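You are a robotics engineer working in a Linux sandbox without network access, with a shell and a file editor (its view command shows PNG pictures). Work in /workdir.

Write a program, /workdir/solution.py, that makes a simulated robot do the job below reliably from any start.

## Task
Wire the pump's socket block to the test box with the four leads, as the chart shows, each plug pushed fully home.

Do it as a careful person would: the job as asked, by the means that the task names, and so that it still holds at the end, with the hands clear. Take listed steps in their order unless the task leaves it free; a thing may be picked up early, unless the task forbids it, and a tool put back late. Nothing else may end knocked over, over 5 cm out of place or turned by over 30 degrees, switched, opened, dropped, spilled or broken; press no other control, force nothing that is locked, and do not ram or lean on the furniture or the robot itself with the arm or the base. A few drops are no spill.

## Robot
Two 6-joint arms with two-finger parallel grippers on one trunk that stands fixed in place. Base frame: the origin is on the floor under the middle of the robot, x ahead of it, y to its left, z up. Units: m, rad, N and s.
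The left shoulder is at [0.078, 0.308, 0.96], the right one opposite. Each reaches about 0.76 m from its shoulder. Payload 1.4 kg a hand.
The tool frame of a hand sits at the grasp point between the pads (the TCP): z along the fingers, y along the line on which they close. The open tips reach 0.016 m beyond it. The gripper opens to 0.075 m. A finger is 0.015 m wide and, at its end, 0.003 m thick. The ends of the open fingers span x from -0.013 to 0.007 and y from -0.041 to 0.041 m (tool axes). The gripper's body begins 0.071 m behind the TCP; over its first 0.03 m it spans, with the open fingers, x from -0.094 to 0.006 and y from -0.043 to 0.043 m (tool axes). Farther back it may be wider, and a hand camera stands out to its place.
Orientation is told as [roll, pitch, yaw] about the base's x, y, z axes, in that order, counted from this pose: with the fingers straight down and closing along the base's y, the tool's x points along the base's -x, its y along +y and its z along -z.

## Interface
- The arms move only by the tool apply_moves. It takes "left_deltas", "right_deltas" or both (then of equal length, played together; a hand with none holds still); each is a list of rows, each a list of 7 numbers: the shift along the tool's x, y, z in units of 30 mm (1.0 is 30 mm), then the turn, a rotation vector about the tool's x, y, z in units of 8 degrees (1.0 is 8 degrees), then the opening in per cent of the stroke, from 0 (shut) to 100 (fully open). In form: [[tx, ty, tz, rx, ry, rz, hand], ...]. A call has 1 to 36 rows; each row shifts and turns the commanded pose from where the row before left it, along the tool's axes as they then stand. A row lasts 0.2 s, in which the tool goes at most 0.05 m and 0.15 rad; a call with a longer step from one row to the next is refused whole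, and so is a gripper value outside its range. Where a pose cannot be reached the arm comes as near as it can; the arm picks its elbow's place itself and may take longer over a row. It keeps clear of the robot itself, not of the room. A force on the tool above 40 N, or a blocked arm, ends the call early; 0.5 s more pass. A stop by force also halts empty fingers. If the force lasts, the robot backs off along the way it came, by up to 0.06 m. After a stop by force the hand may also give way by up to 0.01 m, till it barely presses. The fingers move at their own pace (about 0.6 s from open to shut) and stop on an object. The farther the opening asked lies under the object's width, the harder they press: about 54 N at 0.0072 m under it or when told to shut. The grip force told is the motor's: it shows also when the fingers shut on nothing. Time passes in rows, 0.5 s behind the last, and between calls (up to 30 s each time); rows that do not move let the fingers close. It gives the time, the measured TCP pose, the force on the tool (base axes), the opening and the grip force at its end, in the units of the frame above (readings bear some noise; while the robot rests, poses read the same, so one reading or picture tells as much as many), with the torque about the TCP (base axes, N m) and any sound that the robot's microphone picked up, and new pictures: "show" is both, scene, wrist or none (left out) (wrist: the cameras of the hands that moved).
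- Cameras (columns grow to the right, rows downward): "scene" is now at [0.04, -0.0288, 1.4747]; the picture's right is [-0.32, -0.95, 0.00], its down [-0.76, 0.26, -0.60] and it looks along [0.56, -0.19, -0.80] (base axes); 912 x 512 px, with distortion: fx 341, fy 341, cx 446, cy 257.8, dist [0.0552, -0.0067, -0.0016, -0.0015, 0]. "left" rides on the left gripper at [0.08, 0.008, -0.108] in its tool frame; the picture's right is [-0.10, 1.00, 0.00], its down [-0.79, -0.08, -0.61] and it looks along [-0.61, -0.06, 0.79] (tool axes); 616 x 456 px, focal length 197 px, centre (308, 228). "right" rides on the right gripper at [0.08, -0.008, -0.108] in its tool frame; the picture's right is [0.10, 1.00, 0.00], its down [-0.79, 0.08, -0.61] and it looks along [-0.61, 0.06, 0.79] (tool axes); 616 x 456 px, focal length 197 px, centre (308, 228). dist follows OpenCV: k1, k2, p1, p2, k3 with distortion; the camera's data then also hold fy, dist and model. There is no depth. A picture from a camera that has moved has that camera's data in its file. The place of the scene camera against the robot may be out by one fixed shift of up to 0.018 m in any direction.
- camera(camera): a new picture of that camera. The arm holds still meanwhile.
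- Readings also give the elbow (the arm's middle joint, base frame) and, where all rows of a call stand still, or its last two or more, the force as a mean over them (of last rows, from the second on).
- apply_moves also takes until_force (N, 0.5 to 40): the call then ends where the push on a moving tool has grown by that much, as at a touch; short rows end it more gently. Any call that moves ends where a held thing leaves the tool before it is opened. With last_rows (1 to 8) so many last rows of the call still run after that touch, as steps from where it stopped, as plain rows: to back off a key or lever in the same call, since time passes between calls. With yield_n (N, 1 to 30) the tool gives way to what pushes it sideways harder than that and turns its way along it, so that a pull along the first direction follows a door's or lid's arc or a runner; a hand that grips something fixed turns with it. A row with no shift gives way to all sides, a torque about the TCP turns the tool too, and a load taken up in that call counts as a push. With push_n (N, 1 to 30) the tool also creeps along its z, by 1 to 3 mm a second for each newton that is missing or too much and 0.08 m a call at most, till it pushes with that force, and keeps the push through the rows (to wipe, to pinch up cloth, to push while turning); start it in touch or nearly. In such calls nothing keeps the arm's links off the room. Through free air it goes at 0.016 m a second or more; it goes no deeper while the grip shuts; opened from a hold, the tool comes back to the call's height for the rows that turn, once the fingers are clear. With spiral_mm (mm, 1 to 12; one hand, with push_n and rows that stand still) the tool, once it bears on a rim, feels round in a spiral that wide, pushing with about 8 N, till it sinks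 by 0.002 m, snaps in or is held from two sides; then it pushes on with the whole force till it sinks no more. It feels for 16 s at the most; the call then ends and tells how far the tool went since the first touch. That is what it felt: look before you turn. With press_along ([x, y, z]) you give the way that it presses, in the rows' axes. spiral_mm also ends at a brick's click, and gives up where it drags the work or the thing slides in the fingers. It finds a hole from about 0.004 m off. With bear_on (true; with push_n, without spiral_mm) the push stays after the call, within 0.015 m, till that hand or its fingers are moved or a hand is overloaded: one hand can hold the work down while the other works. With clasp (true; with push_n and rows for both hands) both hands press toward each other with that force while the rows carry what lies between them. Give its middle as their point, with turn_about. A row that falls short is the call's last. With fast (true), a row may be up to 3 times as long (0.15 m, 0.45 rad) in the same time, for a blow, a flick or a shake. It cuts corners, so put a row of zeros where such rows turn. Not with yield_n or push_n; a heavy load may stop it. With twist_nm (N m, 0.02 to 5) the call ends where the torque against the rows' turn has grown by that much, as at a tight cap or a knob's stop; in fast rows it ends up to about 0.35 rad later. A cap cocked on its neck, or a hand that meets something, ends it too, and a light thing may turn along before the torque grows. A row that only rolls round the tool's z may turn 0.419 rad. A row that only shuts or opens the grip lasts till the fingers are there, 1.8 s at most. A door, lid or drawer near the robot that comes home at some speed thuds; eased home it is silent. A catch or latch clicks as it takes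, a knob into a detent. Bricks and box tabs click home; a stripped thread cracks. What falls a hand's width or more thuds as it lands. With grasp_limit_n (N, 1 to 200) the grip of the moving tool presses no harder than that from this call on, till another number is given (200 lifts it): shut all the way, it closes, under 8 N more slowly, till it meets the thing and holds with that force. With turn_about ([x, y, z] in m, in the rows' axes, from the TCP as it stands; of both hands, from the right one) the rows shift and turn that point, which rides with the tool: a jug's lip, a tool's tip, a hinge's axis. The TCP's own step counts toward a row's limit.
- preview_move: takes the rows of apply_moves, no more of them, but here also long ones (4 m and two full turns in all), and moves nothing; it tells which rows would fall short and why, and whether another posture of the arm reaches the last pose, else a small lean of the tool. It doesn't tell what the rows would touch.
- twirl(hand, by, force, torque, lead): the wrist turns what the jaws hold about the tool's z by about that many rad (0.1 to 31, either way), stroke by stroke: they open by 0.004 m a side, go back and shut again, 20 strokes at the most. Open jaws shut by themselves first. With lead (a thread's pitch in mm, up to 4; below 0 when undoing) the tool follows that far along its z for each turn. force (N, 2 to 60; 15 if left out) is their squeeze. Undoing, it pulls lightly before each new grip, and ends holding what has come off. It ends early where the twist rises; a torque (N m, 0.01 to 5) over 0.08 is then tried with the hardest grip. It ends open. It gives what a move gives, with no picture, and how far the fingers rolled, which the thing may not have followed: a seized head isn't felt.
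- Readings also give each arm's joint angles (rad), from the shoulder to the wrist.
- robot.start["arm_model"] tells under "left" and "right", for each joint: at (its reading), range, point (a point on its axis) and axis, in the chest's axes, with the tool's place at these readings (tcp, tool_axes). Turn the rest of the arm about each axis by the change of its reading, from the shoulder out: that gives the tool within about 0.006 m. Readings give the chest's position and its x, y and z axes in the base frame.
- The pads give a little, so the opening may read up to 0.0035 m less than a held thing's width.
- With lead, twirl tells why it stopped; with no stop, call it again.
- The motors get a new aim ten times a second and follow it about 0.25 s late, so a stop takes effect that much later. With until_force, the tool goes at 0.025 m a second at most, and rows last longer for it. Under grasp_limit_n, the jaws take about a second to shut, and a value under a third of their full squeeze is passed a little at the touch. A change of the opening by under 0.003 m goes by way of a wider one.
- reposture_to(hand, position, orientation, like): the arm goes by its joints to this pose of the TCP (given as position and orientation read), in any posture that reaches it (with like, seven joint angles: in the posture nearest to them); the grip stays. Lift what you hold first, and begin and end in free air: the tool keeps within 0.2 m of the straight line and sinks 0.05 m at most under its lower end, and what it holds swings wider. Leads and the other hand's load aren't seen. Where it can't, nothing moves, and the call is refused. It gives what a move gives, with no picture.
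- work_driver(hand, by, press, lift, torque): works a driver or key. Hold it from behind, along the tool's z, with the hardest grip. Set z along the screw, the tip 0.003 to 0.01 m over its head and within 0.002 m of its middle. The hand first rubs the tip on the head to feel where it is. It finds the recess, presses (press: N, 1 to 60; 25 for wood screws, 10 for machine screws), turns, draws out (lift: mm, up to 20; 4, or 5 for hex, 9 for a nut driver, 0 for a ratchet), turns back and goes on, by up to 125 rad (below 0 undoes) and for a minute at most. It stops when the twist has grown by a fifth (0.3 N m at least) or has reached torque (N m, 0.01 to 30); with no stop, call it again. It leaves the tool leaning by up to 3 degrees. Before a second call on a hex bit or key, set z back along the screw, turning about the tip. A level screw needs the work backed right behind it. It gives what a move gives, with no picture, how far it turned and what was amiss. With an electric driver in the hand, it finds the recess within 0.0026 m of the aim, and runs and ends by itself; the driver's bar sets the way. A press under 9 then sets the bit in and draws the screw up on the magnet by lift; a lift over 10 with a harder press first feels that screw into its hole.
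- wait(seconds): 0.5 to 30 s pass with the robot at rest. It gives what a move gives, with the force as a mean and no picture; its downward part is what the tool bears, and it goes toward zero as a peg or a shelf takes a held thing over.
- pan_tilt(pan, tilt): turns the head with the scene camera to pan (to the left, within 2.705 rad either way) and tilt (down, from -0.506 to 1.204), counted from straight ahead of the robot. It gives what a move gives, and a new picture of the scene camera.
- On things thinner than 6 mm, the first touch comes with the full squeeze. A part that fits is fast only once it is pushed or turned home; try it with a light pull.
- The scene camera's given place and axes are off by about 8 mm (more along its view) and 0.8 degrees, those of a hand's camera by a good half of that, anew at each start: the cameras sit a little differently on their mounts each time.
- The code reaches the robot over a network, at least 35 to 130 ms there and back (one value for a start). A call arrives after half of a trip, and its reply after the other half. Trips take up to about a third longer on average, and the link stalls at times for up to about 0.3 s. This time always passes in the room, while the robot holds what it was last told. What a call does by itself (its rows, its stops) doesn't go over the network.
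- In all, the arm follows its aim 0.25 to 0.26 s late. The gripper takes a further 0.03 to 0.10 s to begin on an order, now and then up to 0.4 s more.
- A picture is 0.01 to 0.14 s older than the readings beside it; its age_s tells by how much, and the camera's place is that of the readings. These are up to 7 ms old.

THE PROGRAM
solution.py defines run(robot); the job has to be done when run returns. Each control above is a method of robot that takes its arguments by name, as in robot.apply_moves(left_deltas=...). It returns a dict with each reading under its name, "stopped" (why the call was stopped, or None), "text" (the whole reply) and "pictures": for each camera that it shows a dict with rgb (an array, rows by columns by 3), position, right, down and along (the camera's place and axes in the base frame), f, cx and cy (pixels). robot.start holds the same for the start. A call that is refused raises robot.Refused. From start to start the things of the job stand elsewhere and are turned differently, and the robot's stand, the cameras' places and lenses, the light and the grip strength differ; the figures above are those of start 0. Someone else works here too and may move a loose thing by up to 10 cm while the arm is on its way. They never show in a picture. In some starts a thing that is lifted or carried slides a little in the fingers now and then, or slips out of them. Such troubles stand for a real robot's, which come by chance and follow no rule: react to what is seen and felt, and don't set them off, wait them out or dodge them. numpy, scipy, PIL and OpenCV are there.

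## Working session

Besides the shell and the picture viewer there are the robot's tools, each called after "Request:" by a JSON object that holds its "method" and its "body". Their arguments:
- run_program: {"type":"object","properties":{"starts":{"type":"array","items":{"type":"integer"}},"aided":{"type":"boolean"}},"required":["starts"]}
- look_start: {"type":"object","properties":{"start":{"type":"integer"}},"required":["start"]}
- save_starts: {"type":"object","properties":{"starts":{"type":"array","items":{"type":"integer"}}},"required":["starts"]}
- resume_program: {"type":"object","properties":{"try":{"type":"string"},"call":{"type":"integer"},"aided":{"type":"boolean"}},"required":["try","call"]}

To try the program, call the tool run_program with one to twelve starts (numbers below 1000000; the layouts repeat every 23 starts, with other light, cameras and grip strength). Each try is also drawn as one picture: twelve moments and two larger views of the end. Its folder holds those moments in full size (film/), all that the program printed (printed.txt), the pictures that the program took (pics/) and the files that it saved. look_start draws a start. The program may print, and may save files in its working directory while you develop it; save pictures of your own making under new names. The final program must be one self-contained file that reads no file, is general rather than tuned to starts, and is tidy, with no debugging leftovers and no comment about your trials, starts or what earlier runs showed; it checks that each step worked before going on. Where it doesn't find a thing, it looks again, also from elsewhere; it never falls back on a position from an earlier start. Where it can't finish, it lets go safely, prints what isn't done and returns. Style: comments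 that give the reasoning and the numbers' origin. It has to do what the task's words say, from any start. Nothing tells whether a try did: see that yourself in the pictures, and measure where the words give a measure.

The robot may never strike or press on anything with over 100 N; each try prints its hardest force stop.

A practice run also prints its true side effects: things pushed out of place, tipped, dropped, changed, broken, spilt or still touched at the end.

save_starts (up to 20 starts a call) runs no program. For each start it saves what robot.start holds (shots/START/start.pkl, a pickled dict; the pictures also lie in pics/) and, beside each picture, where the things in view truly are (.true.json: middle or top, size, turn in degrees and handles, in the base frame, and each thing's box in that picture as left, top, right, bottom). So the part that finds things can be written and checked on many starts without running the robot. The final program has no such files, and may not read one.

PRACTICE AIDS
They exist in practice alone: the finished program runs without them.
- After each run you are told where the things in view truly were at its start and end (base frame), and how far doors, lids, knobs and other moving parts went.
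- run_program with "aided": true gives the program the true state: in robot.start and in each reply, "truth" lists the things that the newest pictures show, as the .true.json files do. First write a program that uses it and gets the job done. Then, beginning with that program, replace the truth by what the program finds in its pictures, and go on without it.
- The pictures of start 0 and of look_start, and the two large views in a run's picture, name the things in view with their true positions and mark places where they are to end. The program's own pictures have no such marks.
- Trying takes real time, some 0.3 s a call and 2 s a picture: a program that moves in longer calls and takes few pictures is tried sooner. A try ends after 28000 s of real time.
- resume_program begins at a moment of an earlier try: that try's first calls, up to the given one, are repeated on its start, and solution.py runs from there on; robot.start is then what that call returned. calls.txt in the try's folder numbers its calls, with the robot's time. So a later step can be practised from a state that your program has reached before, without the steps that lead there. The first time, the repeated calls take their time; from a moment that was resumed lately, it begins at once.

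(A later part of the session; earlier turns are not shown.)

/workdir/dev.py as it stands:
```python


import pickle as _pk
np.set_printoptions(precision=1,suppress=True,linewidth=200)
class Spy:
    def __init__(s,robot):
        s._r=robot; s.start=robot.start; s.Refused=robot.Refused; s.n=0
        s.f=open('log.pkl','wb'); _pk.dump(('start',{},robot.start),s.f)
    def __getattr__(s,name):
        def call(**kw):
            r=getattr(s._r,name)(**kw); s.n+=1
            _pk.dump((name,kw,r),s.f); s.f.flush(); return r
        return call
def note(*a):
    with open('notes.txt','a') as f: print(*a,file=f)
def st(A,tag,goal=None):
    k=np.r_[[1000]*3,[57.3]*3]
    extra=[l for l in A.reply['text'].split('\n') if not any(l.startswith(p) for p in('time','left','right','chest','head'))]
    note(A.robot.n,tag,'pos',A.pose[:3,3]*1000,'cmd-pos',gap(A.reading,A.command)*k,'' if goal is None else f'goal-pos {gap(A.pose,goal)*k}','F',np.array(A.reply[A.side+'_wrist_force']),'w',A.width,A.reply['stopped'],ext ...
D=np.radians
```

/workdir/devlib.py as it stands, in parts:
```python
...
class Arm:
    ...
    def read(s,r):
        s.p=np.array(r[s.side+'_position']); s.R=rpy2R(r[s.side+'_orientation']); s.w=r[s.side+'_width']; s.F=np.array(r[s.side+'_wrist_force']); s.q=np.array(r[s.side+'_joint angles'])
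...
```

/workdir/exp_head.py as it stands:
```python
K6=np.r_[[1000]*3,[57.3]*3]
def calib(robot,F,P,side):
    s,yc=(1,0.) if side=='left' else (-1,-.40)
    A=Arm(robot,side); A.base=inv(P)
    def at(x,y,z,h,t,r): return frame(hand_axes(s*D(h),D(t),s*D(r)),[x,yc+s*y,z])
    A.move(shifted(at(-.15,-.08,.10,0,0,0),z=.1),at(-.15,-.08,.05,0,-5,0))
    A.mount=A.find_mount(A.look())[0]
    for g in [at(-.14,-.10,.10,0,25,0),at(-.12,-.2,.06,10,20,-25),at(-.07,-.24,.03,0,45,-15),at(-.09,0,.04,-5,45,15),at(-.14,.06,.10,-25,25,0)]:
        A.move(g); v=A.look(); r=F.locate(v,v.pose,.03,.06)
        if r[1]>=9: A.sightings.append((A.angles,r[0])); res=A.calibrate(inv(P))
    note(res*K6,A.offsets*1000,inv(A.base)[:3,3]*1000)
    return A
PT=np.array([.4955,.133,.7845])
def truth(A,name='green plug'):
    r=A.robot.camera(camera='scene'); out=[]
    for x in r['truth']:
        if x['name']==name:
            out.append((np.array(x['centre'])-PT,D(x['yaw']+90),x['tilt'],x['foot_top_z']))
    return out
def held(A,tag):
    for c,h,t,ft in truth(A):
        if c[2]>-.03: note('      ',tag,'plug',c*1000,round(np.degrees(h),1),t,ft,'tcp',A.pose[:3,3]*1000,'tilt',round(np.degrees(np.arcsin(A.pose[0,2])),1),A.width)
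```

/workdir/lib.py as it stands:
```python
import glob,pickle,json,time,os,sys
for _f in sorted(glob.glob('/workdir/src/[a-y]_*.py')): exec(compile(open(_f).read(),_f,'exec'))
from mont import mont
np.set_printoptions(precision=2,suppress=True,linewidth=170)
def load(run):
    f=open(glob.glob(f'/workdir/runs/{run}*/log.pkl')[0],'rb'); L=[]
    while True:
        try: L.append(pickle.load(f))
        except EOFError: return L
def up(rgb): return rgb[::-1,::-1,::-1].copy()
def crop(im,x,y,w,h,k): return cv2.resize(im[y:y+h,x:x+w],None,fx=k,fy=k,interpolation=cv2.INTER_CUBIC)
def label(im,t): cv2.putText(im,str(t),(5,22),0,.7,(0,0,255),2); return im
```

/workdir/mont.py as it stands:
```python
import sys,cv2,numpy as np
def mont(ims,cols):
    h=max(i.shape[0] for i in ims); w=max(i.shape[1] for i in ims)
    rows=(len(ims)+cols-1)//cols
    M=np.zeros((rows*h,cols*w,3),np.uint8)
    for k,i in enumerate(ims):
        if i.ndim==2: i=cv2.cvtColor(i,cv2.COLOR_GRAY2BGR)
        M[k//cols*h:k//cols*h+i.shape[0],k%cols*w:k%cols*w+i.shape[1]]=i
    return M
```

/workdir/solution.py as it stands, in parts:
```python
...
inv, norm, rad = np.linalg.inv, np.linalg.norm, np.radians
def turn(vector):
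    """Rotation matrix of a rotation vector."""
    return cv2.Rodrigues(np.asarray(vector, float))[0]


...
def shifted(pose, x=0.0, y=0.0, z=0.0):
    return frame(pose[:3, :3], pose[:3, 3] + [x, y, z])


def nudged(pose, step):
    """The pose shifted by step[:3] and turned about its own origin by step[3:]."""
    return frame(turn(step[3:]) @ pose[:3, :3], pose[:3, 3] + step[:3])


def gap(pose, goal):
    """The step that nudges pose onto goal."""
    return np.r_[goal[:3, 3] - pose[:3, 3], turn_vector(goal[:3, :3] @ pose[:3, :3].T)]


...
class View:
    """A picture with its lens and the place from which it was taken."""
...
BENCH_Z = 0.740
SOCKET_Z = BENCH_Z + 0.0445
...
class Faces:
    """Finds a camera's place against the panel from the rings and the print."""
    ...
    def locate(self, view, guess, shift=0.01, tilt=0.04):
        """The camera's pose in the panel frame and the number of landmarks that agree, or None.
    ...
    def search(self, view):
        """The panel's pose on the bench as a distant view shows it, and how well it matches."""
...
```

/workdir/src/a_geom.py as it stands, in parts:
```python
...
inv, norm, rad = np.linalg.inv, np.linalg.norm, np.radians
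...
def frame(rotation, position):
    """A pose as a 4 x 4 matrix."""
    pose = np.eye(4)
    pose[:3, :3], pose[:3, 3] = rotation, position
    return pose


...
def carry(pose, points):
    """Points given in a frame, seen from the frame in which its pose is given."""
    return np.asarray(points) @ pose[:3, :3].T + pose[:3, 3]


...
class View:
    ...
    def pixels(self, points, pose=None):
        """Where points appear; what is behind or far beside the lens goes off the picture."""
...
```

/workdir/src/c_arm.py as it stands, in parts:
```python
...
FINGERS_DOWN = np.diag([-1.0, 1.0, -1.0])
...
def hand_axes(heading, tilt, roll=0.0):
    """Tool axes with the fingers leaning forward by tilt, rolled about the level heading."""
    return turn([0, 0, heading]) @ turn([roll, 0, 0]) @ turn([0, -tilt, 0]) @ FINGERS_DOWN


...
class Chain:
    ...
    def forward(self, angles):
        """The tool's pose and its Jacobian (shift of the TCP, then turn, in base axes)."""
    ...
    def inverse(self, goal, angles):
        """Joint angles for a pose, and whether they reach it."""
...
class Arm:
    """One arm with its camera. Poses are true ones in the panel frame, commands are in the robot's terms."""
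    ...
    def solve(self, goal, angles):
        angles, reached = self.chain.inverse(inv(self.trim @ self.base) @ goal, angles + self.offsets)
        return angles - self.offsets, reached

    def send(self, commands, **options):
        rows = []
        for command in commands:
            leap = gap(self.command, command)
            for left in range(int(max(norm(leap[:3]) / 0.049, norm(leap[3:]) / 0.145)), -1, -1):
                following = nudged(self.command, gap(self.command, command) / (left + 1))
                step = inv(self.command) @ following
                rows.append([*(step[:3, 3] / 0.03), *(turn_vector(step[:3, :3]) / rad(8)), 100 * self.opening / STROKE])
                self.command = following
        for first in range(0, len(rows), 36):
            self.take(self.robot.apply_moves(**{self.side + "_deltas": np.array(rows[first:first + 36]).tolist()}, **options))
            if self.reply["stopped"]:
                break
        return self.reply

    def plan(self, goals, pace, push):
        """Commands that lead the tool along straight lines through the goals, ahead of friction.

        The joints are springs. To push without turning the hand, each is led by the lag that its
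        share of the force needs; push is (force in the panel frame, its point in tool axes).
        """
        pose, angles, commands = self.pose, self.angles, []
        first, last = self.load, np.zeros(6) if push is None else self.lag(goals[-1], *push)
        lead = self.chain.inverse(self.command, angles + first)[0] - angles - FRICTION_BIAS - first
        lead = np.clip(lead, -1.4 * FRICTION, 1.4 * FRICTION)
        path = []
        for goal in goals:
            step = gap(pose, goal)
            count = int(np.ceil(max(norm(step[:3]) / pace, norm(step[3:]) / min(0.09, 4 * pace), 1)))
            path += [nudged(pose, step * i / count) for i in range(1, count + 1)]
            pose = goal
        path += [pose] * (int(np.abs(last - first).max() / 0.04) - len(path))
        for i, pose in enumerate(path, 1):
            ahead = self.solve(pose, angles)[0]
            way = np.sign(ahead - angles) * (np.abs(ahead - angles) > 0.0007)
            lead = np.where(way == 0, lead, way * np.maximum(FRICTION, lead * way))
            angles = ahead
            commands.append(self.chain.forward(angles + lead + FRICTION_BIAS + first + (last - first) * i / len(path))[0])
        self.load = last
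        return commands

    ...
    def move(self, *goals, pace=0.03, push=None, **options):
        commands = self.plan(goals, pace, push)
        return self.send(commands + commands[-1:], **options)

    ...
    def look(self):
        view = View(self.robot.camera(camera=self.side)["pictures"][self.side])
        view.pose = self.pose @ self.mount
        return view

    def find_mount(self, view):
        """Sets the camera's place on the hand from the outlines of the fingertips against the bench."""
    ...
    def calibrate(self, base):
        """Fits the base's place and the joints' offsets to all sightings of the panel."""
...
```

```bash
cd /workdir
python3 - <<'EOF'
from lib import *
class R: pass
rb=R(); rb.start=pickle.load(open('shots/0/start.pkl','rb'))
A=Arm(rb,'left'); print(A.chain.low,A.chain.high,A.chain.rest); print(A.chain.points)
print(carry(inv(A.chain.tool),A.chain.points))
for y in (.1,0,-.05,-.1,-.15,-.2,-.23,-.26):
    s=''
    for roll in (0,-10,-20,-30,-35):
        a,ok=A.chain.inverse(frame(hand_axes(0,rad(44),rad(roll)),[.465,y,.794]),np.array([.7,.6,2,0,2,.6]))
        s+=f' | {roll} {int(ok)} el {a[2]:.2f} wy {a[4]:.2f}'
    print(y,s)
for x in (.5,.6,.66,.7,.72,.74):
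    s=''
    for y,h in ((.3,0),(.3,35),(.45,-35),(.45,35),(.6,30),(.6,-30),(.2,80),(.2,-80)):
        a,ok=A.chain.inverse(frame(hand_axes(rad(h),rad(44)),[x,y,.757]),np.array([.3,.6,2,0,1.6,.0]))
        s+=f' | {y},{h}: {int(ok)} {a[2]:.2f}'
    print(x,s)
t=time.time()
for i in range(100): A.chain.forward(a)
print((time.time()-t)*10,'ms')
EOF
```

```text
[-2.58 -1.54  0.03 -1.54  0.03 -2.06] [3.02 2.06 3.05 1.54 3.11 2.06] [-0.43  0.12  1.54  1.49  1.57 -0.42]
[[0.06 0.3  0.92]
 [0.08 0.31 0.96]
 [0.11 0.32 1.22]
 [0.33 0.43 1.26]
 [0.37 0.44 1.19]
 [0.33 0.43 1.15]]
[[ 0.23 -0.12  0.1 ]
 [ 0.21 -0.11  0.06]
 [ 0.18 -0.1  -0.2 ]
 [-0.04  0.   -0.24]
 [-0.08  0.02 -0.17]
 [-0.04  0.   -0.13]]
0.1  | 0 1 el 2.07 wy 1.95 | -10 1 el 2.16 wy 1.79 | -20 1 el 2.23 wy 1.64 | -30 1 el 2.30 wy 1.49 | -35 1 el 2.32 wy 1.41
0  | 0 1 el 1.73 wy 2.06 | -10 1 el 1.86 wy 1.93 | -20 1 el 1.98 wy 1.80 | -30 1 el 2.07 wy 1.67 | -35 1 el 2.11 wy 1.61
-0.05  | 0 1 el 1.50 wy 2.11 | -10 1 el 1.66 wy 1.99 | -20 1 el 1.80 wy 1.87 | -30 1 el 1.92 wy 1.75 | -35 1 el 1.96 wy 1.69
-0.1  | 0 1 el 1.21 wy 2.14 | -10 1 el 1.42 wy 2.03 | -20 1 el 1.59 wy 1.92 | -30 1 el 1.73 wy 1.81 | -35 1 el 1.78 wy 1.76
-0.15  | 0 1 el 0.76 wy 2.17 | -10 1 el 1.09 wy 2.07 | -20 1 el 1.32 wy 1.97 | -30 1 el 1.50 wy 1.87 | -35 1 el 1.57 wy 1.82
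-0.2  | 0 0 el 0.43 wy 2.19 | -10 1 el 0.50 wy 2.10 | -20 1 el 0.96 wy 2.01 | -30 1 el 1.20 wy 1.91 | -35 1 el 1.30 wy 1.87
-0.23  | 0 0 el 0.43 wy 2.21 | -10 0 el 0.43 wy 2.12 | -20 1 el 0.58 wy 2.03 | -30 1 el 0.97 wy 1.94 | -35 1 el 1.09 wy 1.90
-0.26  | 0 0 el 0.43 wy 2.22 | -10 0 el 0.43 wy 2.13 | -20 0 el 0.43 wy 2.04 | -30 1 el 0.62 wy 1.96 | -35 1 el 0.82 wy 1.92
0.5  | 0.3,0: 1 2.21 | 0.3,35: 1 2.09 | 0.45,-35: 1 1.78 | 0.45,35: 1 2.07 | 0.6,30: 1 1.74 | 0.6,-30: 1 1.17 | 0.2,80: 1 1.19 | 0.2,-80: 1 1.66
0.6  | 0.3,0: 1 1.70 | 0.3,35: 1 1.55 | 0.45,-35: 1 1.20 | 0.45,35: 1 1.53 | 0.6,30: 1 1.16 | 0.6,-30: 0 0.19 | 0.2,80: 0 0.11 | 0.2,-80: 1 0.86
0.66  | 0.3,0: 1 1.31 | 0.3,35: 1 1.10 | 0.45,-35: 1 0.51 | 0.45,35: 1 1.07 | 0.6,30: 1 0.33 | 0.6,-30: 0 0.03 | 0.2,80: 0 0.03 | 0.2,-80: 0 0.61
0.7  | 0.3,0: 1 0.94 | 0.3,35: 1 0.57 | 0.45,-35: 0 0.03 | 0.45,35: 1 0.51 | 0.6,30: 0 0.03 | 0.6,-30: 0 0.03 | 0.2,80: 0 0.55 | 0.2,-80: 0 0.55
0.72  | 0.3,0: 1 0.66 | 0.3,35: 0 0.43 | 0.45,-35: 0 0.62 | 0.45,35: 0 0.51 | 0.6,30: 0 0.03 | 0.6,-30: 0 0.03 | 0.2,80: 0 0.52 | 0.2,-80: 0 0.53
0.74  | 0.3,0: 0 0.43 | 0.3,35: 0 0.43 | 0.45,-35: 0 0.59 | 0.45,35: 0 0.47 | 0.6,30: 0 0.03 | 0.6,-30: 0 0.03 | 0.2,80: 0 0.49 | 0.2,-80: 0 0.50
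0.39952993392944336 ms
```

```bash
cd /workdir && cat > src/b_room.py <<'EOF'


# ---------------------------------------------------------------- what stands on the bench
BENCH = BENCH_Z - SOCKET_Z  # the bench top in the panel frame
BENCH_EDGE = -0.228
# Boxes round the fixed things in the panel frame, measured on pictures: x from, to, y from, to, top.
FIXTURES = np.array([[0.000, 0.047, -0.161, 0.029, 0.040],    # socket block
                     [0.000, 0.072, -0.436, -0.186, 0.080],   # test box
                     [0.040, 0.110, -0.190, 0.000, 0.000],    # wires behind the block
                     [0.100, 0.290, -0.255, 0.060, -0.024],   # the pump's board
                     [0.120, 0.270, -0.200, 0.060, 0.160],    # pump
                     [0.070, 0.500, -0.410, -0.390, -0.034],  # mains cable
                     [0.290, 0.500, 0.360, 0.550, 0.060],     # bin
                     [0.300, 0.500, -0.330, 0.080, 0.400]])   # chart


def hand_balls(width):
    """Balls (x, y, z, radius in tool axes) along the edges of fingers and body, on the camera and on the wrist."""
    balls = [(0.08, 0.0, -0.108, 0.032)] + [(-0.044, 0.0, z, 0.045) for z in (-0.14, -0.18, -0.22)]
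    for z, front, half in ((0.016, -0.002, width / 2 + 0.003), (-0.004, -0.023, width / 2 + 0.007),
                           (-0.024, -0.044, width / 2 + 0.011), (-0.044, -0.065, width / 2 + 0.018),
                           (-0.071, -0.094, max(0.043, width / 2 + 0.02)), (-0.101, -0.094, 0.043)):
        balls += [(x, y, z, 0.0) for x in np.linspace(front, 0.007, 5) for y in (-half, 0.0, half)]
    return np.array(balls)


def clearance(pose, width, boxes):
    """The least distance between the hand and the boxes."""
    balls = hand_balls(width)
    x, y, z = carry(pose, balls[:, :3]).T[:, :, None]
    out = np.array([np.maximum(boxes[:, 0] - x, x - boxes[:, 1]), np.maximum(boxes[:, 2] - y, y - boxes[:, 3]), z - boxes[:, 4]])
    return (norm(np.maximum(out, 0), axis=0) + np.minimum(out.max(0), 0) - balls[:, 3:]).min()


def between(pose, goals, pace):
    """Poses along straight lines through the goals, at most pace apart."""
    path = []
    for goal in goals:
        step = gap(pose, goal)
        count = int(np.ceil(max(norm(step[:3]) / pace, norm(step[3:]) / min(0.09, 4 * pace), 1)))
        path += [nudged(pose, step * i / count) for i in range(1, count + 1)]
        pose = goal
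    return path
EOF
python3 - <<'EOF'
s=open('src/c_arm.py').read()
a=s.index("        path = []\n        for goal in goals"); b=s.index("        path += [pose] * (int")
s=s[:a]+"        path = between(self.pose, goals, pace)\n"+s[b:]
s=s.replace("path += [pose] * (int","path += path[-1:] * (int").replace("pose, angles, commands = self.pose, self.angles, []","angles, commands = self.angles, []")
s=s.replace('''    def send(self''','''    def reaches(self, goal, bend=0.75):
        """Whether the arm gets to a pose with joints to spare; the elbow is straight at 0.43 rad."""
        x, y = carry(inv(self.base), goal[:3, 3])[:2] - self.chain.points[0, :2]
        swing = np.arctan2(y, x)
        angles, reached = self.solve(goal, np.array([swing, 0.6, 1.8, 0.3, 1.57, swing - np.arctan2(goal[1, 1], goal[1, 0] * -1e-9 + goal[0, 1] * 0 + 1e-9) * 0]))
        return reached and angles[2] > bend and (np.minimum(angles - self.chain.low, self.chain.high - angles) > 0.1).all()

    def route(self, goal, boxes, via=()):
        """Goals that lead to goal clear of the boxes and within reach, by the lowest way that does."""
        width = min(self.opening, self.width + 0.001) if self.opening == 0 else self.opening
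        least = min(0.012, *(clearance(pose, width, boxes) - 0.003 for pose in (self.pose, goal)))
        for level in max(self.pose[2, 3], goal[2, 3]) + np.array([0, 0.03, 0.07, 0.12, 0.18]):
            goals = [shifted(pose, z=level - pose[2, 3]) for pose in (self.pose, *via, goal)] + [goal]
            angles = self.angles
            for pose in between(self.pose, goals, 0.02):
                angles, reached = self.solve(pose, angles)
                if not reached or clearance(pose, width, boxes) < least:
                    break
            else:
                return goals
        return None

    def send(self''')
s=s.replace("swing - np.arctan2(goal[1, 1], goal[1, 0] * -1e-9 + goal[0, 1] * 0 + 1e-9) * 0]","swing - np.arctan2(-goal[0, 1], goal[1, 1])]")
s=s.replace("width = min(self.opening, self.width + 0.001) if self.opening == 0 else self.opening","width = max(self.opening, self.width)")
open('src/c_arm.py','w').write(s)
EOF
cat > exp11.py <<'EOF'
def run(robot):
    robot=Spy(robot); F=Faces()
    P,score=F.search(View(robot.start['pictures']['scene']))
    arms={}
    for side,s in (('left',1),('right',-1)):
        A=Arm(robot,side); A.move(frame(FINGERS_DOWN,[.27,s*.5,1.0]),pace=.045); arms[side]=A
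    out=[]
    for side,s,yc in (('left',1,0.),('right',-1,-.40)):
        A=arms[side]; A.base=inv(P); park=A.pose
        def at(x,y,z,h,t,r): return frame(hand_axes(s*D(h),D(t),s*D(r)),[x,yc+s*y,z])
        def go(g):
            w=A.route(g,FIXTURES) if A.reaches(g) and clearance(g,A.opening,FIXTURES)>.01 else None
            if w: A.move(*w,pace=.045)
            else: note('no way',g[:3,3]*1000)
            return w
        go(at(-.15,-.08,.05,0,-5,0)); A.mount=A.find_mount(A.look())[0]
        for g in [at(-.14,-.10,.10,0,25,0),at(-.12,-.2,.06,10,20,-25),at(-.07,-.20,.03,0,45,-15),at(-.09,0,.04,-5,45,15),at(-.14,.06,.10,-25,25,0)]:
            go(g); v=A.look(); r=F.locate(v,v.pose,.03,.06)
            if r[1]>=9: A.sightings.append((A.angles,r[0])); res=A.calibrate(inv(P))
        note(res*K6,A.offsets*1000,inv(A.base)[:3,3]*1000)
        def shot(tag):
            r=robot.camera(camera=side); v=View(r['pictures'][side]); v.pose=A.pose@A.mount
            out.append((side,tag,v.__dict__,A.pose,A.width,r['truth'],inv(A.base))); return r['truth']
        T=[]
        for g in [at(0,.17,.20,0,20,0),at(-.05,.17,.16,0,0,0),at(-.12,0,.16,0,0,0)]:
            if go(g): T+=shot('survey')
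        pl={tuple(t['centre']):t for t in T if 'plug' in t['name'] and s*(t['centre'][1]+.1)>0}
        A.opening=.034
        for c,t in pl.items():
            c=carry(A.base,c); h=D(t['yaw']+90); c[2]=BENCH+.0163+.07
            if go(frame(hand_axes(h,D(44)),c-.018*turn([0,0,h])[:,0])): shot('hover')
        go(park)
    _pk.dump(out,open('shots.pkl','wb'))
EOF
cat src/[a-c]_*.py dev.py exp_head.py exp11.py > solution.py
```

```text
(no output)
```

Request:
{"method": "run_program", "body": {"starts": [2,4,7,8,14,33], "aided": true}}

```text
start 2: the program ran to its end; ended at 81 s after 48 calls; force stops 0; side effects: none; picture: runs/014_start2/film.png
truly, at the start (base frame, m): green test lead middle [0.442, 0.269, 0.744]; green plug middle [0.568, 0.205, 0.747], turned -120.0 degrees; green plug middle [0.525, 0.177, 0.747], turned -126.0 degrees; red test lead middle [0.497, -0.416, 0.743]; red plug middle [0.628, -0.441, 0.747], turned -112.0 degrees; red plug middle [0.607, -0.491, 0.747], turned -112.0 degrees; blue test lead middle [0.555, 0.325, 0.743]; blue plug middle [0.679, 0.374, 0.747], turned -79.0 degrees; blue plug middle [0.688, 0.321, 0.747], turned -80.0 degrees; yellow test lead middle [0.567, -0.385, 0.743]; yellow plug middle [0.697, -0.352, 0.747], turned -87.0 degrees; yellow plug middle [0.699, -0.406, 0.747], turned -88.0 degrees
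truly, at the end (base frame, m): green test lead middle [0.442, 0.269, 0.744]; green plug middle [0.568, 0.205, 0.747], turned -120.0 degrees; green plug middle [0.525, 0.177, 0.747], turned -126.0 degrees; red test lead middle [0.497, -0.416, 0.743]; red plug middle [0.628, -0.441, 0.747], turned -112.0 degrees; red plug middle [0.607, -0.491, 0.747], turned -112.0 degrees; blue test lead middle [0.555, 0.325, 0.743]; blue plug middle [0.679, 0.374, 0.747], turned -79.0 degrees; blue plug middle [0.688, 0.321, 0.747], turned -80.0 degrees; yellow test lead middle [0.567, -0.385, 0.743]; yellow plug middle [0.697, -0.352, 0.747], turned -87.0 degrees; yellow plug middle [0.699, -0.406, 0.747], turned -88.0 degrees; hook-up chart middle [0.905, -0.05, 0.928], turned -90.0 degrees

start 4: the program ran to its end; ended at 79 s after 43 calls; force stops 0; side effects: none; picture: runs/014_start4/film.png
truly, at the start (base frame, m): green test lead middle [0.418, 0.151, 0.743]; green plug middle [0.542, 0.2, 0.747], turned -81.0 degrees; green plug middle [0.552, 0.146, 0.747], turned -80.0 degrees; red test lead middle [0.574, -0.45, 0.743]; red plug middle [0.707, -0.463, 0.747], turned -107.0 degrees; red plug middle [0.691, -0.515, 0.747], turned -107.0 degrees; blue test lead middle [0.564, 0.184, 0.743]; blue plug middle [0.687, 0.238, 0.747], turned -78.0 degrees; blue plug middle [0.698, 0.185, 0.747], turned -78.0 degrees; yellow test lead middle [0.512, -0.412, 0.744]; yellow plug middle [0.636, -0.366, 0.747], turned -82.0 degrees; yellow plug middle [0.648, -0.42, 0.747], turned -84.0 degrees
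truly, at the end (base frame, m): green test lead middle [0.418, 0.151, 0.743]; green plug middle [0.542, 0.2, 0.747], turned -81.0 degrees; green plug middle [0.552, 0.146, 0.747], turned -80.0 degrees; red test lead middle [0.574, -0.45, 0.743]; red plug middle [0.707, -0.463, 0.747], turned -107.0 degrees; red plug middle [0.691, -0.515, 0.747], turned -107.0 degrees; blue test lead middle [0.564, 0.184, 0.743]; blue plug middle [0.687, 0.238, 0.747], turned -78.0 degrees; blue plug middle [0.698, 0.185, 0.747], turned -78.0 degrees; yellow test lead middle [0.512, -0.412, 0.744]; yellow plug middle [0.648, -0.42, 0.747], turned -84.0 degrees

start 7: the program ran to its end; ended at 82 s after 49 calls; force stops 0; side effects: none; picture: runs/014_start7/film.png
truly, at the start (base frame, m): green test lead middle [0.538, 0.209, 0.744]; green plug middle [0.655, 0.245, 0.747], turned -67.0 degrees; green plug middle [0.676, 0.196, 0.747], turned -67.0 degrees; red test lead middle [0.397, -0.561, 0.743]; red plug middle [0.509, -0.504, 0.747], turned -78.0 degrees; red plug middle [0.523, -0.517, 0.747], turned -61.0 degrees; blue test lead middle [0.512, 0.278, 0.743]; blue plug middle [0.608, 0.37, 0.747], turned -58.0 degrees; blue plug middle [0.637, 0.324, 0.747], turned -58.0 degrees; yellow test lead middle [0.454, -0.439, 0.743]
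truly, at the end (base frame, m): green test lead middle [0.538, 0.209, 0.744]; green plug middle [0.655, 0.245, 0.747], turned -67.0 degrees; green plug middle [0.676, 0.196, 0.747], turned -67.0 degrees; red test lead middle [0.397, -0.561, 0.743]; red plug middle [0.509, -0.504, 0.747], turned -78.0 degrees; red plug middle [0.523, -0.517, 0.747], turned -61.0 degrees; blue test lead middle [0.512, 0.278, 0.743]; blue plug middle [0.608, 0.37, 0.747], turned -58.0 degrees; blue plug middle [0.637, 0.324, 0.747], turned -58.0 degrees; yellow test lead middle [0.454, -0.439, 0.743]; yellow plug middle [0.561, -0.359, 0.747], turned -64.0 degrees; yellow plug middle [0.584, -0.407, 0.747], turned -65.0 degrees

start 8: the program ran to its end; ended at 65 s after 43 calls; force stops 0; side effects: none; picture: runs/014_start8/film.png
truly, at the start (base frame, m): green test lead middle [0.499, 0.228, 0.743]; green plug middle [0.616, 0.255, 0.747], turned -69.0 degrees; green plug middle [0.634, 0.205, 0.747], turned -69.0 degrees; red test lead middle [0.593, -0.432, 0.743]; red plug middle [0.713, -0.374, 0.747], turned -76.0 degrees; red plug middle [0.727, -0.426, 0.747], turned -76.0 degrees; blue test lead middle [0.401, 0.337, 0.743]; blue plug middle [0.532, 0.361, 0.747], turned -91.0 degrees; blue plug middle [0.531, 0.307, 0.747], turned -91.0 degrees; yellow test lead middle [0.473, -0.351, 0.743]; yellow plug middle [0.608, -0.317, 0.747], turned -112.0 degrees; yellow plug middle [0.588, -0.367, 0.747], turned -112.0 degrees
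truly, at the end (base frame, m): green test lead middle [0.499, 0.228, 0.743]; green plug middle [0.616, 0.255, 0.747], turned -69.0 degrees; green plug middle [0.634, 0.205, 0.747], turned -69.0 degrees; red test lead middle [0.593, -0.432, 0.743]; red plug middle [0.713, -0.374, 0.747], turned -76.0 degrees; red plug middle [0.727, -0.426, 0.747], turned -76.0 degrees; blue test lead middle [0.401, 0.337, 0.743]; blue plug middle [0.532, 0.361, 0.747], turned -91.0 degrees; blue plug middle [0.531, 0.307, 0.747], turned -91.0 degrees; yellow test lead middle [0.473, -0.351, 0.743]; yellow plug middle [0.588, -0.367, 0.747], turned -112.0 degrees

start 14: the program ran to its end; ended at 74 s after 43 calls; force stops 0; side effects: none; picture: runs/014_start14/film.png
truly, at the start (base frame, m): green test lead middle [0.463, 0.228, 0.743]; green plug middle [0.589, 0.202, 0.747], turned -107.0 degrees; green plug middle [0.574, 0.151, 0.747], turned -107.0 degrees; red test lead middle [0.558, -0.46, 0.743]; red plug middle [0.689, -0.488, 0.747], turned -114.0 degrees; red plug middle [0.666, -0.537, 0.747], turned -112.0 degrees; blue test lead middle [0.608, 0.315, 0.743]; blue plug middle [0.71, 0.4, 0.747], turned -62.0 degrees; blue plug middle [0.736, 0.353, 0.747], turned -62.0 degrees; yellow test lead middle [0.524, -0.405, 0.744]; yellow plug middle [0.655, -0.378, 0.747], turned -68.0 degrees
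truly, at the end (base frame, m): green test lead middle [0.463, 0.228, 0.743]; green plug middle [0.589, 0.202, 0.747], turned -107.0 degrees; green plug middle [0.574, 0.151, 0.747], turned -107.0 degrees; red test lead middle [0.558, -0.46, 0.743]; red plug middle [0.689, -0.488, 0.747], turned -114.0 degrees; red plug middle [0.666, -0.537, 0.747], turned -112.0 degrees; blue test lead middle [0.608, 0.315, 0.743]; blue plug middle [0.71, 0.4, 0.747], turned -62.0 degrees; blue plug middle [0.736, 0.353, 0.747], turned -62.0 degrees; yellow test lead middle [0.524, -0.405, 0.744]; yellow plug middle [0.634, -0.33, 0.747], turned -67.0 degrees; yellow plug middle [0.655, -0.378, 0.747], turned -68.0 degrees

start 33: the program ran to its end; ended at 65 s after 44 calls; force stops 0; side effects: none; picture: runs/014_start33/film.png
truly, at the start (base frame, m): green test lead middle [0.433, 0.206, 0.744]; green plug middle [0.558, 0.253, 0.747], turned -82.0 degrees; green plug middle [0.566, 0.199, 0.747], turned -81.0 degrees; red test lead middle [0.653, -0.454, 0.743]; red plug middle [0.742, -0.355, 0.747], turned -54.0 degrees; red plug middle [0.774, -0.398, 0.747], turned -54.0 degrees; blue test lead middle [0.488, 0.298, 0.743]; blue plug middle [0.58, 0.395, 0.747], turned -55.0 degrees; blue plug middle [0.611, 0.351, 0.747], turned -55.0 degrees; yellow test lead middle [0.374, -0.466, 0.743]; yellow plug middle [0.498, -0.415, 0.747], turned -79.0 degrees; yellow plug middle [0.508, -0.468, 0.747], turned -79.0 degrees
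truly, at the end (base frame, m): green test lead middle [0.433, 0.206, 0.744]; green plug middle [0.558, 0.253, 0.747], turned -82.0 degrees; green plug middle [0.566, 0.199, 0.747], turned -81.0 degrees; red test lead middle [0.653, -0.454, 0.743]; red plug middle [0.742, -0.355, 0.747], turned -54.0 degrees; red plug middle [0.774, -0.398, 0.747], turned -54.0 degrees; blue test lead middle [0.488, 0.298, 0.743]; blue plug middle [0.58, 0.395, 0.747], turned -55.0 degrees; blue plug middle [0.611, 0.351, 0.747], turned -55.0 degrees; yellow test lead middle [0.374, -0.466, 0.743]; yellow plug middle [0.498, -0.415, 0.747], turned -79.0 degrees; yellow plug middle [0.508, -0.468, 0.747], turned -79.0 degrees
```

```bash
cd /workdir && cat >> lib.py <<'EOF'
def shots(run):
    out=[]
    for side,tag,vd,pose,w,truth,ib in pickle.load(open(glob.glob(f'/workdir/runs/{run}*/shots.pkl')[0],'rb')):
        v=View.__new__(View); v.__dict__=vd; out.append((side,tag,v,pose,w,truth,ib))
    return out
def boxes_on(im,v,B=None):
    for b in (FIXTURES if B is None else B):
        c=np.array([[x,y,z] for x in b[:2] for y in b[2:4] for z in (BENCH,b[4])])
        for i in range(8):
            for j in (1,2,4):
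                if not i&j:
                    p=np.linspace(c[i],c[i|j],20); p=p[((p-v.pose[:3,3])@v.pose[:3,2])>.03]
                    if len(p)>1: cv2.polylines(im,[(v.pixels(p)*16).astype(np.int32)],False,(255,0,255),1,cv2.LINE_AA,4)
    return im
EOF
python3 - <<'EOF'
from lib import *
ims=[]
for run in ('014_start8','014_start14'):
    for side,tag,v,pose,w,truth,ib in shots(run):
        if tag=='survey': ims.append(label(up(boxes_on(v.rgb.copy(),v)),run+side))
cv2.imwrite('v/a.png',mont(ims,3))
EOF
grep -c "no way" runs/014*/notes.txt; grep -h "\]\] " runs/014*/notes.txt
```

```text
runs/014_start14/notes.txt:8
runs/014_start2/notes.txt:5
runs/014_start33/notes.txt:8
runs/014_start4/notes.txt:7
runs/014_start7/notes.txt:4
runs/014_start8/notes.txt:7
 [-2.6  2.6  0.5  0.   0.5  0.1]] [-12.5   6.9  44.1 -33.5 -35.7  -5.4] [480.1 139.4 770.5]
 [ 1.   0.5 -0.2  0.   1.7 -0.2]] [  2.3   6.5  14.2 -48.5  19.1 -15.9] [498.2 128.3 776.4]
 [-1.7  2.6  0.3 -0.   0.3  0. ]] [  6.4   2.7  46.9 -25.7   1.5  37.9] [476.5 134.6 772.9]
 [ 2.   0.9 -0.4  0.1  1.6 -0.1]] [  -4.3   12.7   17.5    7.7   46.2 -100.1] [491.8 116.7 777.8]
 [-0.9  3.3 -0.3 -0.2  0.  -0.3]] [ -3.4   8.6   1.3 -36.9  17.  -76.7] [498.2 138.2 778.6]
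 [ 1.8  0.4 -0.   0.1  1.4 -0.2]] [ -1.9  -4.9  20.4 -47.2  22.9   4.3] [497.9 125.5 778.4]
 [-1.4  4.2  0.9 -0.1  0.5  0.2]] [-6.  -1.6 37.9 20.1  7.9 21.1] [474.8  91.7 777.5]
 [ 0.9  1.  -0.4  0.1  1.6 -0.1]] [ -1.7 -12.9  26.8 -36.9  22.5  23. ] [494.6  76.9 779.7]
 [-2.4  3.   0.2  0.   0.8  0.1]] [ -1.7   6.8  40.7 -24.3 -26.3  10. ] [479.3 134.3 770.1]
 [ 0.7 -0.5  0.  -0.1  0.5  0.1]] [ -4.4  -4.8  29.5  55.1  27.7 -34.8] [475.  119.2 780.3]
 [-1.7  1.8  0.7 -0.2 -0.1 -0.1]] [ 21.8 -20.8  41.3 -69.1  40.3   3.5] [491.5 136.2 781.6]
 [ 2.   1.1 -0.7  0.2  1.1  0.1]] [-19.7   0.2  21.8  86.1  20.1  -3.4] [473.3 119.2 786. ]
```

View /workdir/v/a.png

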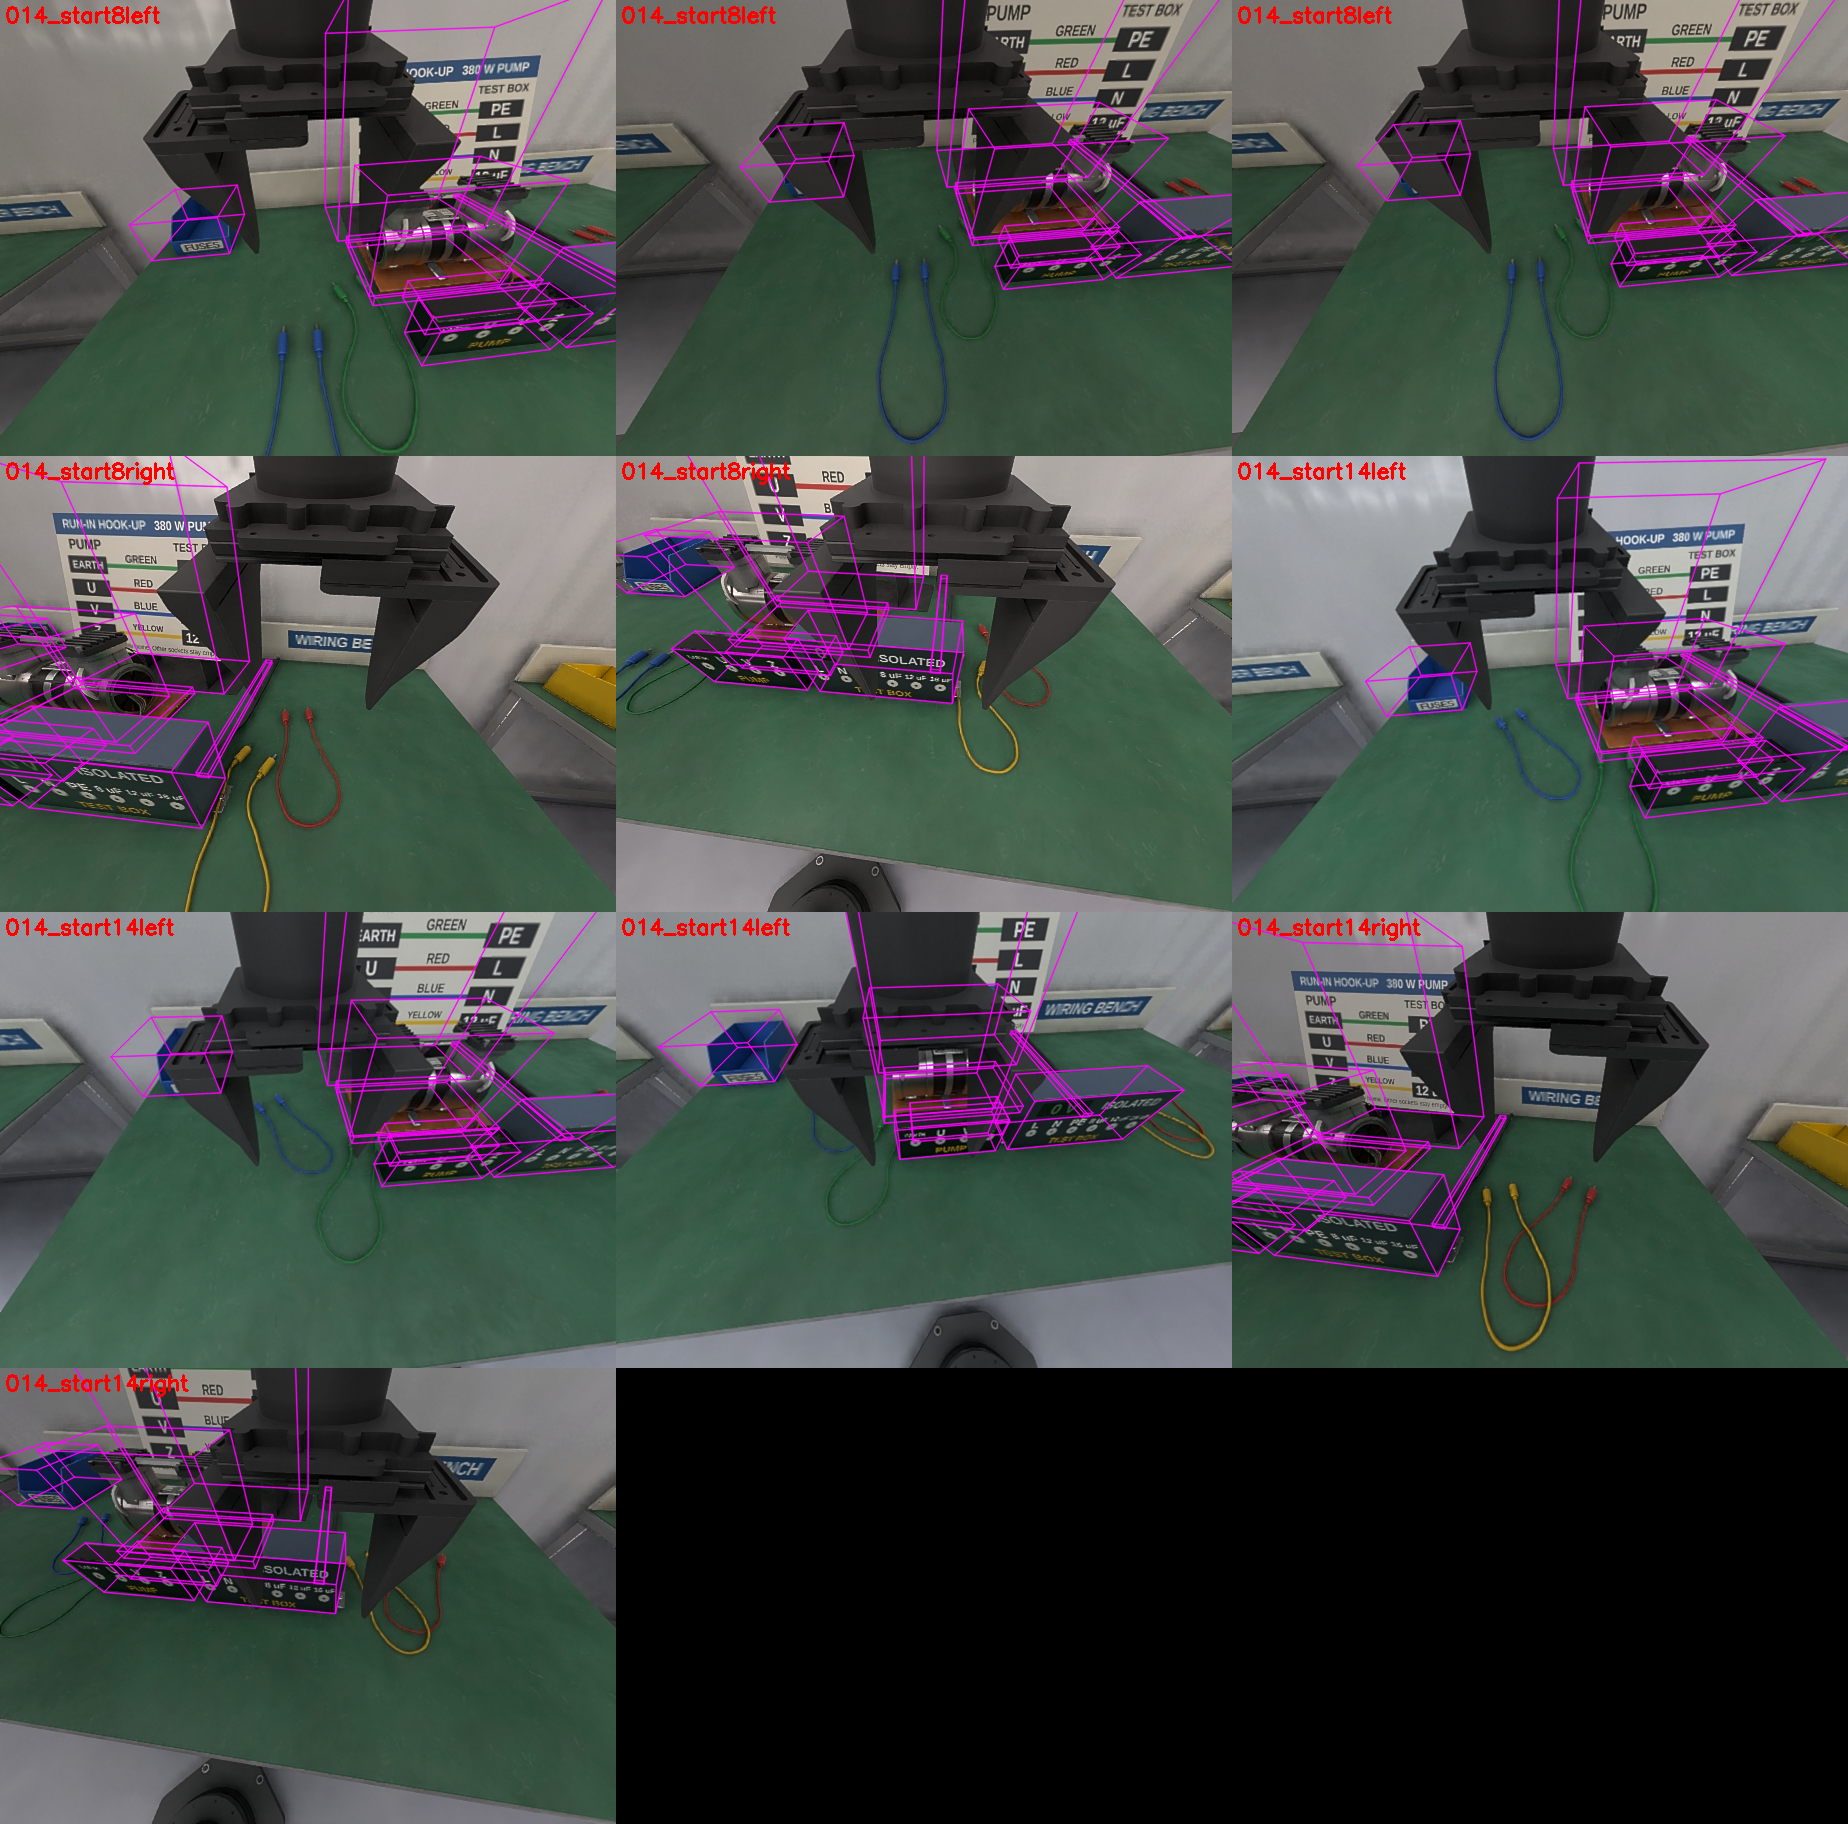

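```bash
cd /workdir && python3 - <<'EOF'
from lib import *
for run in sorted(glob.glob('runs/014*')):
    L=load(run[5:])
    for i,(n,kw,r) in enumerate(L[1:],1):
        if n=='apply_moves':
            ex=[l for l in r['text'].split('\n') if not any(l.startswith(p) for p in('time','left','right','chest','head'))]
            if ex: print(run,i,list(kw),len(list(kw.values())[0]),ex,r['left_position'],r['right_position'],r['left_joint angles'])
print(open('runs/014_start8/notes.txt').read())
EOF
```

```text
no way [-150.  -80.   50.]
[[ 1.1  0.2 -0.3  0.2 -0.4  0. ]
 [-0.2 -1.4  0.6  0.3 -0.1  0.6]
 [ 1.7 -2.7 -0.6 -0.1 -0.6 -0.2]
 [-0.9  2.1 -0.5 -0.3 -0.5 -0.4]
 [-1.7  1.8  0.7 -0.2 -0.1 -0.1]] [ 21.8 -20.8  41.3 -69.1  40.3   3.5] [491.5 136.2 781.6]
no way [125.2  62.8  41.8]
[[-0.1  0.3  0.7  0.2  0.2  0.2]
 [-1.8  0.4  0.8  0.1  0.3 -0.2]
 [-0.8  0.5 -0.3 -0.1 -1.2 -0.1]
 [ 0.6 -2.4 -0.5 -0.3 -0.  -0. ]
 [ 2.   1.1 -0.7  0.2  1.1  0.1]] [-19.7   0.2  21.8  86.1  20.1  -3.4] [473.3 119.2 786. ]
no way [ -50. -570.  160.]
no way [ 228.4 -494.8   41.8]
no way [ 243.  -546.6   41.8]
no way [ 123.5 -428.    41.8]
no way [ 104.1 -478.2   41.8]
```

```bash
cd /workdir && python3 - <<'EOF'
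from lib import *
for side,tag,v,pose,w,truth,ib in shots('014_start8'): print(side,tag,pose[:3,3]*1000,v.rgb.mean())
L=load('014_start8')
for i,(n,kw,r) in enumerate(L[1:22],1):
    print(i,n,list(kw),len(list(kw.values())[0]),r.get('left_position'),r.get('left_joint angles'),r.get('time'))
EOF
```

```text
left survey [ -1.16 173.35 197.93] 81.62322710184553
left survey [-44.56 172.03 198.48] 66.87542839105339
left survey [-46.99 172.7  199.21] 71.45509963355359
left hover [-43.94 179.06 203.15] 70.82287750626567
left hover [-43.77 178.52 202.42] 73.36128911293385
left hover [-43.84 180.17 202.44] 75.61586969317233
right survey [   0.07 -571.74  198.95] 87.07032140009113
right survey [-118.88 -398.14  159.73] 88.6716281708058
1 apply_moves ['left_deltas'] 6 [0.2733, 0.5006, 0.9983] [-0.67, 0.202, 0.0, 1.527, 1.403, 1.559, -0.658] 3.6
2 apply_moves ['right_deltas'] 3 [0.2735, 0.5008, 0.9983] [-0.67, 0.202, 0.0, 1.527, 1.403, 1.557, -0.665] 4.8
3 camera ['camera'] 4 None None None
4 apply_moves ['left_deltas'] 18 [0.3516, 0.0383, 0.8803] [0.789, 0.356, 0.0, 1.81, 0.663, 1.876, 0.712] 10.0
5 camera ['camera'] 4 None None None
6 apply_moves ['left_deltas'] 10 [0.3634, -0.0578, 0.8354] [0.792, 0.538, 0.0, 1.81, 0.293, 1.59, 1.035] 13.3
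7 camera ['camera'] 4 None None None
8 apply_moves ['left_deltas'] 9 [0.4212, -0.0584, 0.8051] [0.855, 0.668, 0.0, 1.813, -0.017, 1.988, 0.815] 16.4
9 camera ['camera'] 4 None None None
10 apply_moves ['left_deltas'] 9 [0.4033, 0.1392, 0.8154] [0.637, 0.347, 0.0, 2.279, -0.073, 2.105, 0.276] 19.9
11 camera ['camera'] 4 None None None
12 apply_moves ['left_deltas'] 10 [0.3469, 0.1955, 0.8804] [0.314, 0.012, 0.0, 2.229, 0.503, 1.482, -0.098] 23.5
13 camera ['camera'] 4 None None None
14 apply_moves ['left_deltas'] 10 [0.4809, 0.314, 0.9792] [-0.047, 0.475, 0.0, 1.229, 1.136, 1.527, -0.028] 27.1
15 camera ['camera'] 4 None None None
16 apply_moves ['left_deltas'] 7 [0.4373, 0.3106, 0.9824] [-0.044, 0.618, 0.0, 1.002, 1.517, 1.529, -0.024] 29.0
17 camera ['camera'] 4 None None None
18 apply_moves ['left_deltas'] 8 [0.4349, 0.3105, 0.9832] [-0.044, 0.618, 0.0, 1.002, 1.527, 1.529, -0.024] 30.1
19 camera ['camera'] 4 None None None
20 apply_moves ['left_deltas'] 19 [0.4378, 0.3178, 0.9862] [-0.061, 0.62, 0.0, 0.986, 1.529, 1.529, -0.031] 31.7
21 camera ['camera'] 4 None None None
```

```bash
cd /workdir && python3 - <<'EOF'
from lib import *
L=load('014_start8')
for i in (16,18,20,22,24,26,27):
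    n,kw,r=L[i]
    print(i,[l for l in r['text'].split('\n') if not l.startswith(('right','chest','head','left_','time'))], r.get('left_position'),r.get('left_orientation'))
print(L[16][2]['text'])
print(np.array(L[16][1]['left_deltas']))
EOF
```

```text
16 ['left hand out of reach, approached as far as the arm can: row 5 (row 5: joint 4 at its end (1 is at the shoulder); short by 0.004 m and 0.035 rad)', "left joints allow a turn about the tool's z of: [2.094, -2.094]"] [0.4373, 0.3106, 0.9824] [-0.042, -0.004, 0.019]
18 ['left hand out of reach, approached as far as the arm can: row 1 (row 1: joint 4 at its end (1 is at the shoulder); short by 0.033 m and 0.035 rad)', "left joints allow a turn about the tool's z of: [2.094, -2.094]"] [0.4349, 0.3105, 0.9832] [-0.042, 0.005, 0.019]
20 ['left hand out of reach, approached as far as the arm can: row 1 (row 1: joint 4 at its end (1 is at the shoulder); short by 0.037 m and 0.017 rad)', "left joints allow a turn about the tool's z of: [2.094, -2.094]"] [0.4378, 0.3178, 0.9862] [-0.042, -0.01, 0.03]
22 ['left hand out of reach, approached as far as the arm can: row 1 (row 1: joint 4 at its end (1 is at the shoulder); short by 0.039 m and 0.14 rad)', "left joints allow a turn about the tool's z of: [2.094, -2.094]"] [0.4379, 0.3178, 0.9862] [-0.042, -0.01, 0.03]
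24 ['left hand out of reach, approached as far as the arm can: row 1 (row 1: joint 4 at its end (1 is at the shoulder); short by 0.04 m and 0.14 rad)', "left joints allow a turn about the tool's z of: [2.094, -2.094]"] [0.4379, 0.3179, 0.9862] [-0.042, -0.01, 0.03]
26 ['left hand out of reach, approached as far as the arm can: row 1 (row 1: joint 4 at its end (1 is at the shoulder); short by 0.033 m and 0.122 rad)', "left joints allow a turn about the tool's z of: [2.094, -2.094]"] [0.4378, 0.3179, 0.9862] [-0.042, -0.01, 0.03]
27 [] [0.4378, 0.3181, 0.9862] [-0.042, -0.01, 0.03]
time: 29.0
left_position: [0.4373, 0.3106, 0.9824]
left_orientation: [-0.042, -0.004, 0.019]
left_wrist_force: [-7.5, 0.4, -3.7]
left_moment: [0.0, -0.08, -0.02]
left_width: 0.0748
left_grasp_force: 0.1
left_joint angles: [-0.044, 0.618, 0.0, 1.002, 1.517, 1.529, -0.024]
left_elbow: [0.232, 0.3068, 1.1734]
left hand out of reach, approached as far as the arm can: row 5 (row 5: joint 4 at its end (1 is at the shoulder); short by 0.004 m and 0.035 rad)
right_position: [0.2762, -0.5007, 0.9991]
right_orientation: [0.0, -0.009, 0.002]
right_wrist_force: [-1.8, 0.7, -0.6]
right_moment: [-0.03, 0.05, 0.04]
right_width: 0.0749
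right_grasp_force: 0.0
right_joint angles: [-0.66, 0.211, 0.0, 1.513, 1.408, 1.566, -0.661]
right_elbow: [0.121, -0.3453, 1.2146]
left joints allow a turn about the tool's z of: [2.094, -2.094]
chest position: [0.0, -0.0001, 0.96]
chest axes: [[1.0, 0.0, 0.0], [0.0, 1.0, 0.0], [0.0, 0.0, 1.0]]
head pan, tilt: [-0.063, 1.037]
[[  0.     0.     0.    -0.    -0.     0.01 100.  ]
 [  0.41  -0.12  -0.12   0.03   0.63   0.03 100.  ]
 [  0.41  -0.03  -0.11   0.01   0.61  -0.02 100.  ]
 [  0.41  -0.03  -0.07   0.01   0.61  -0.02 100.  ]
 [  0.41  -0.03  -0.04   0.01   0.61  -0.02 100.  ]
 [ -0.11   0.03   1.08  -0.    -0.26   0.01 100.  ]
 [ -0.     0.     0.    -0.     0.    -0.   100.  ]]
```

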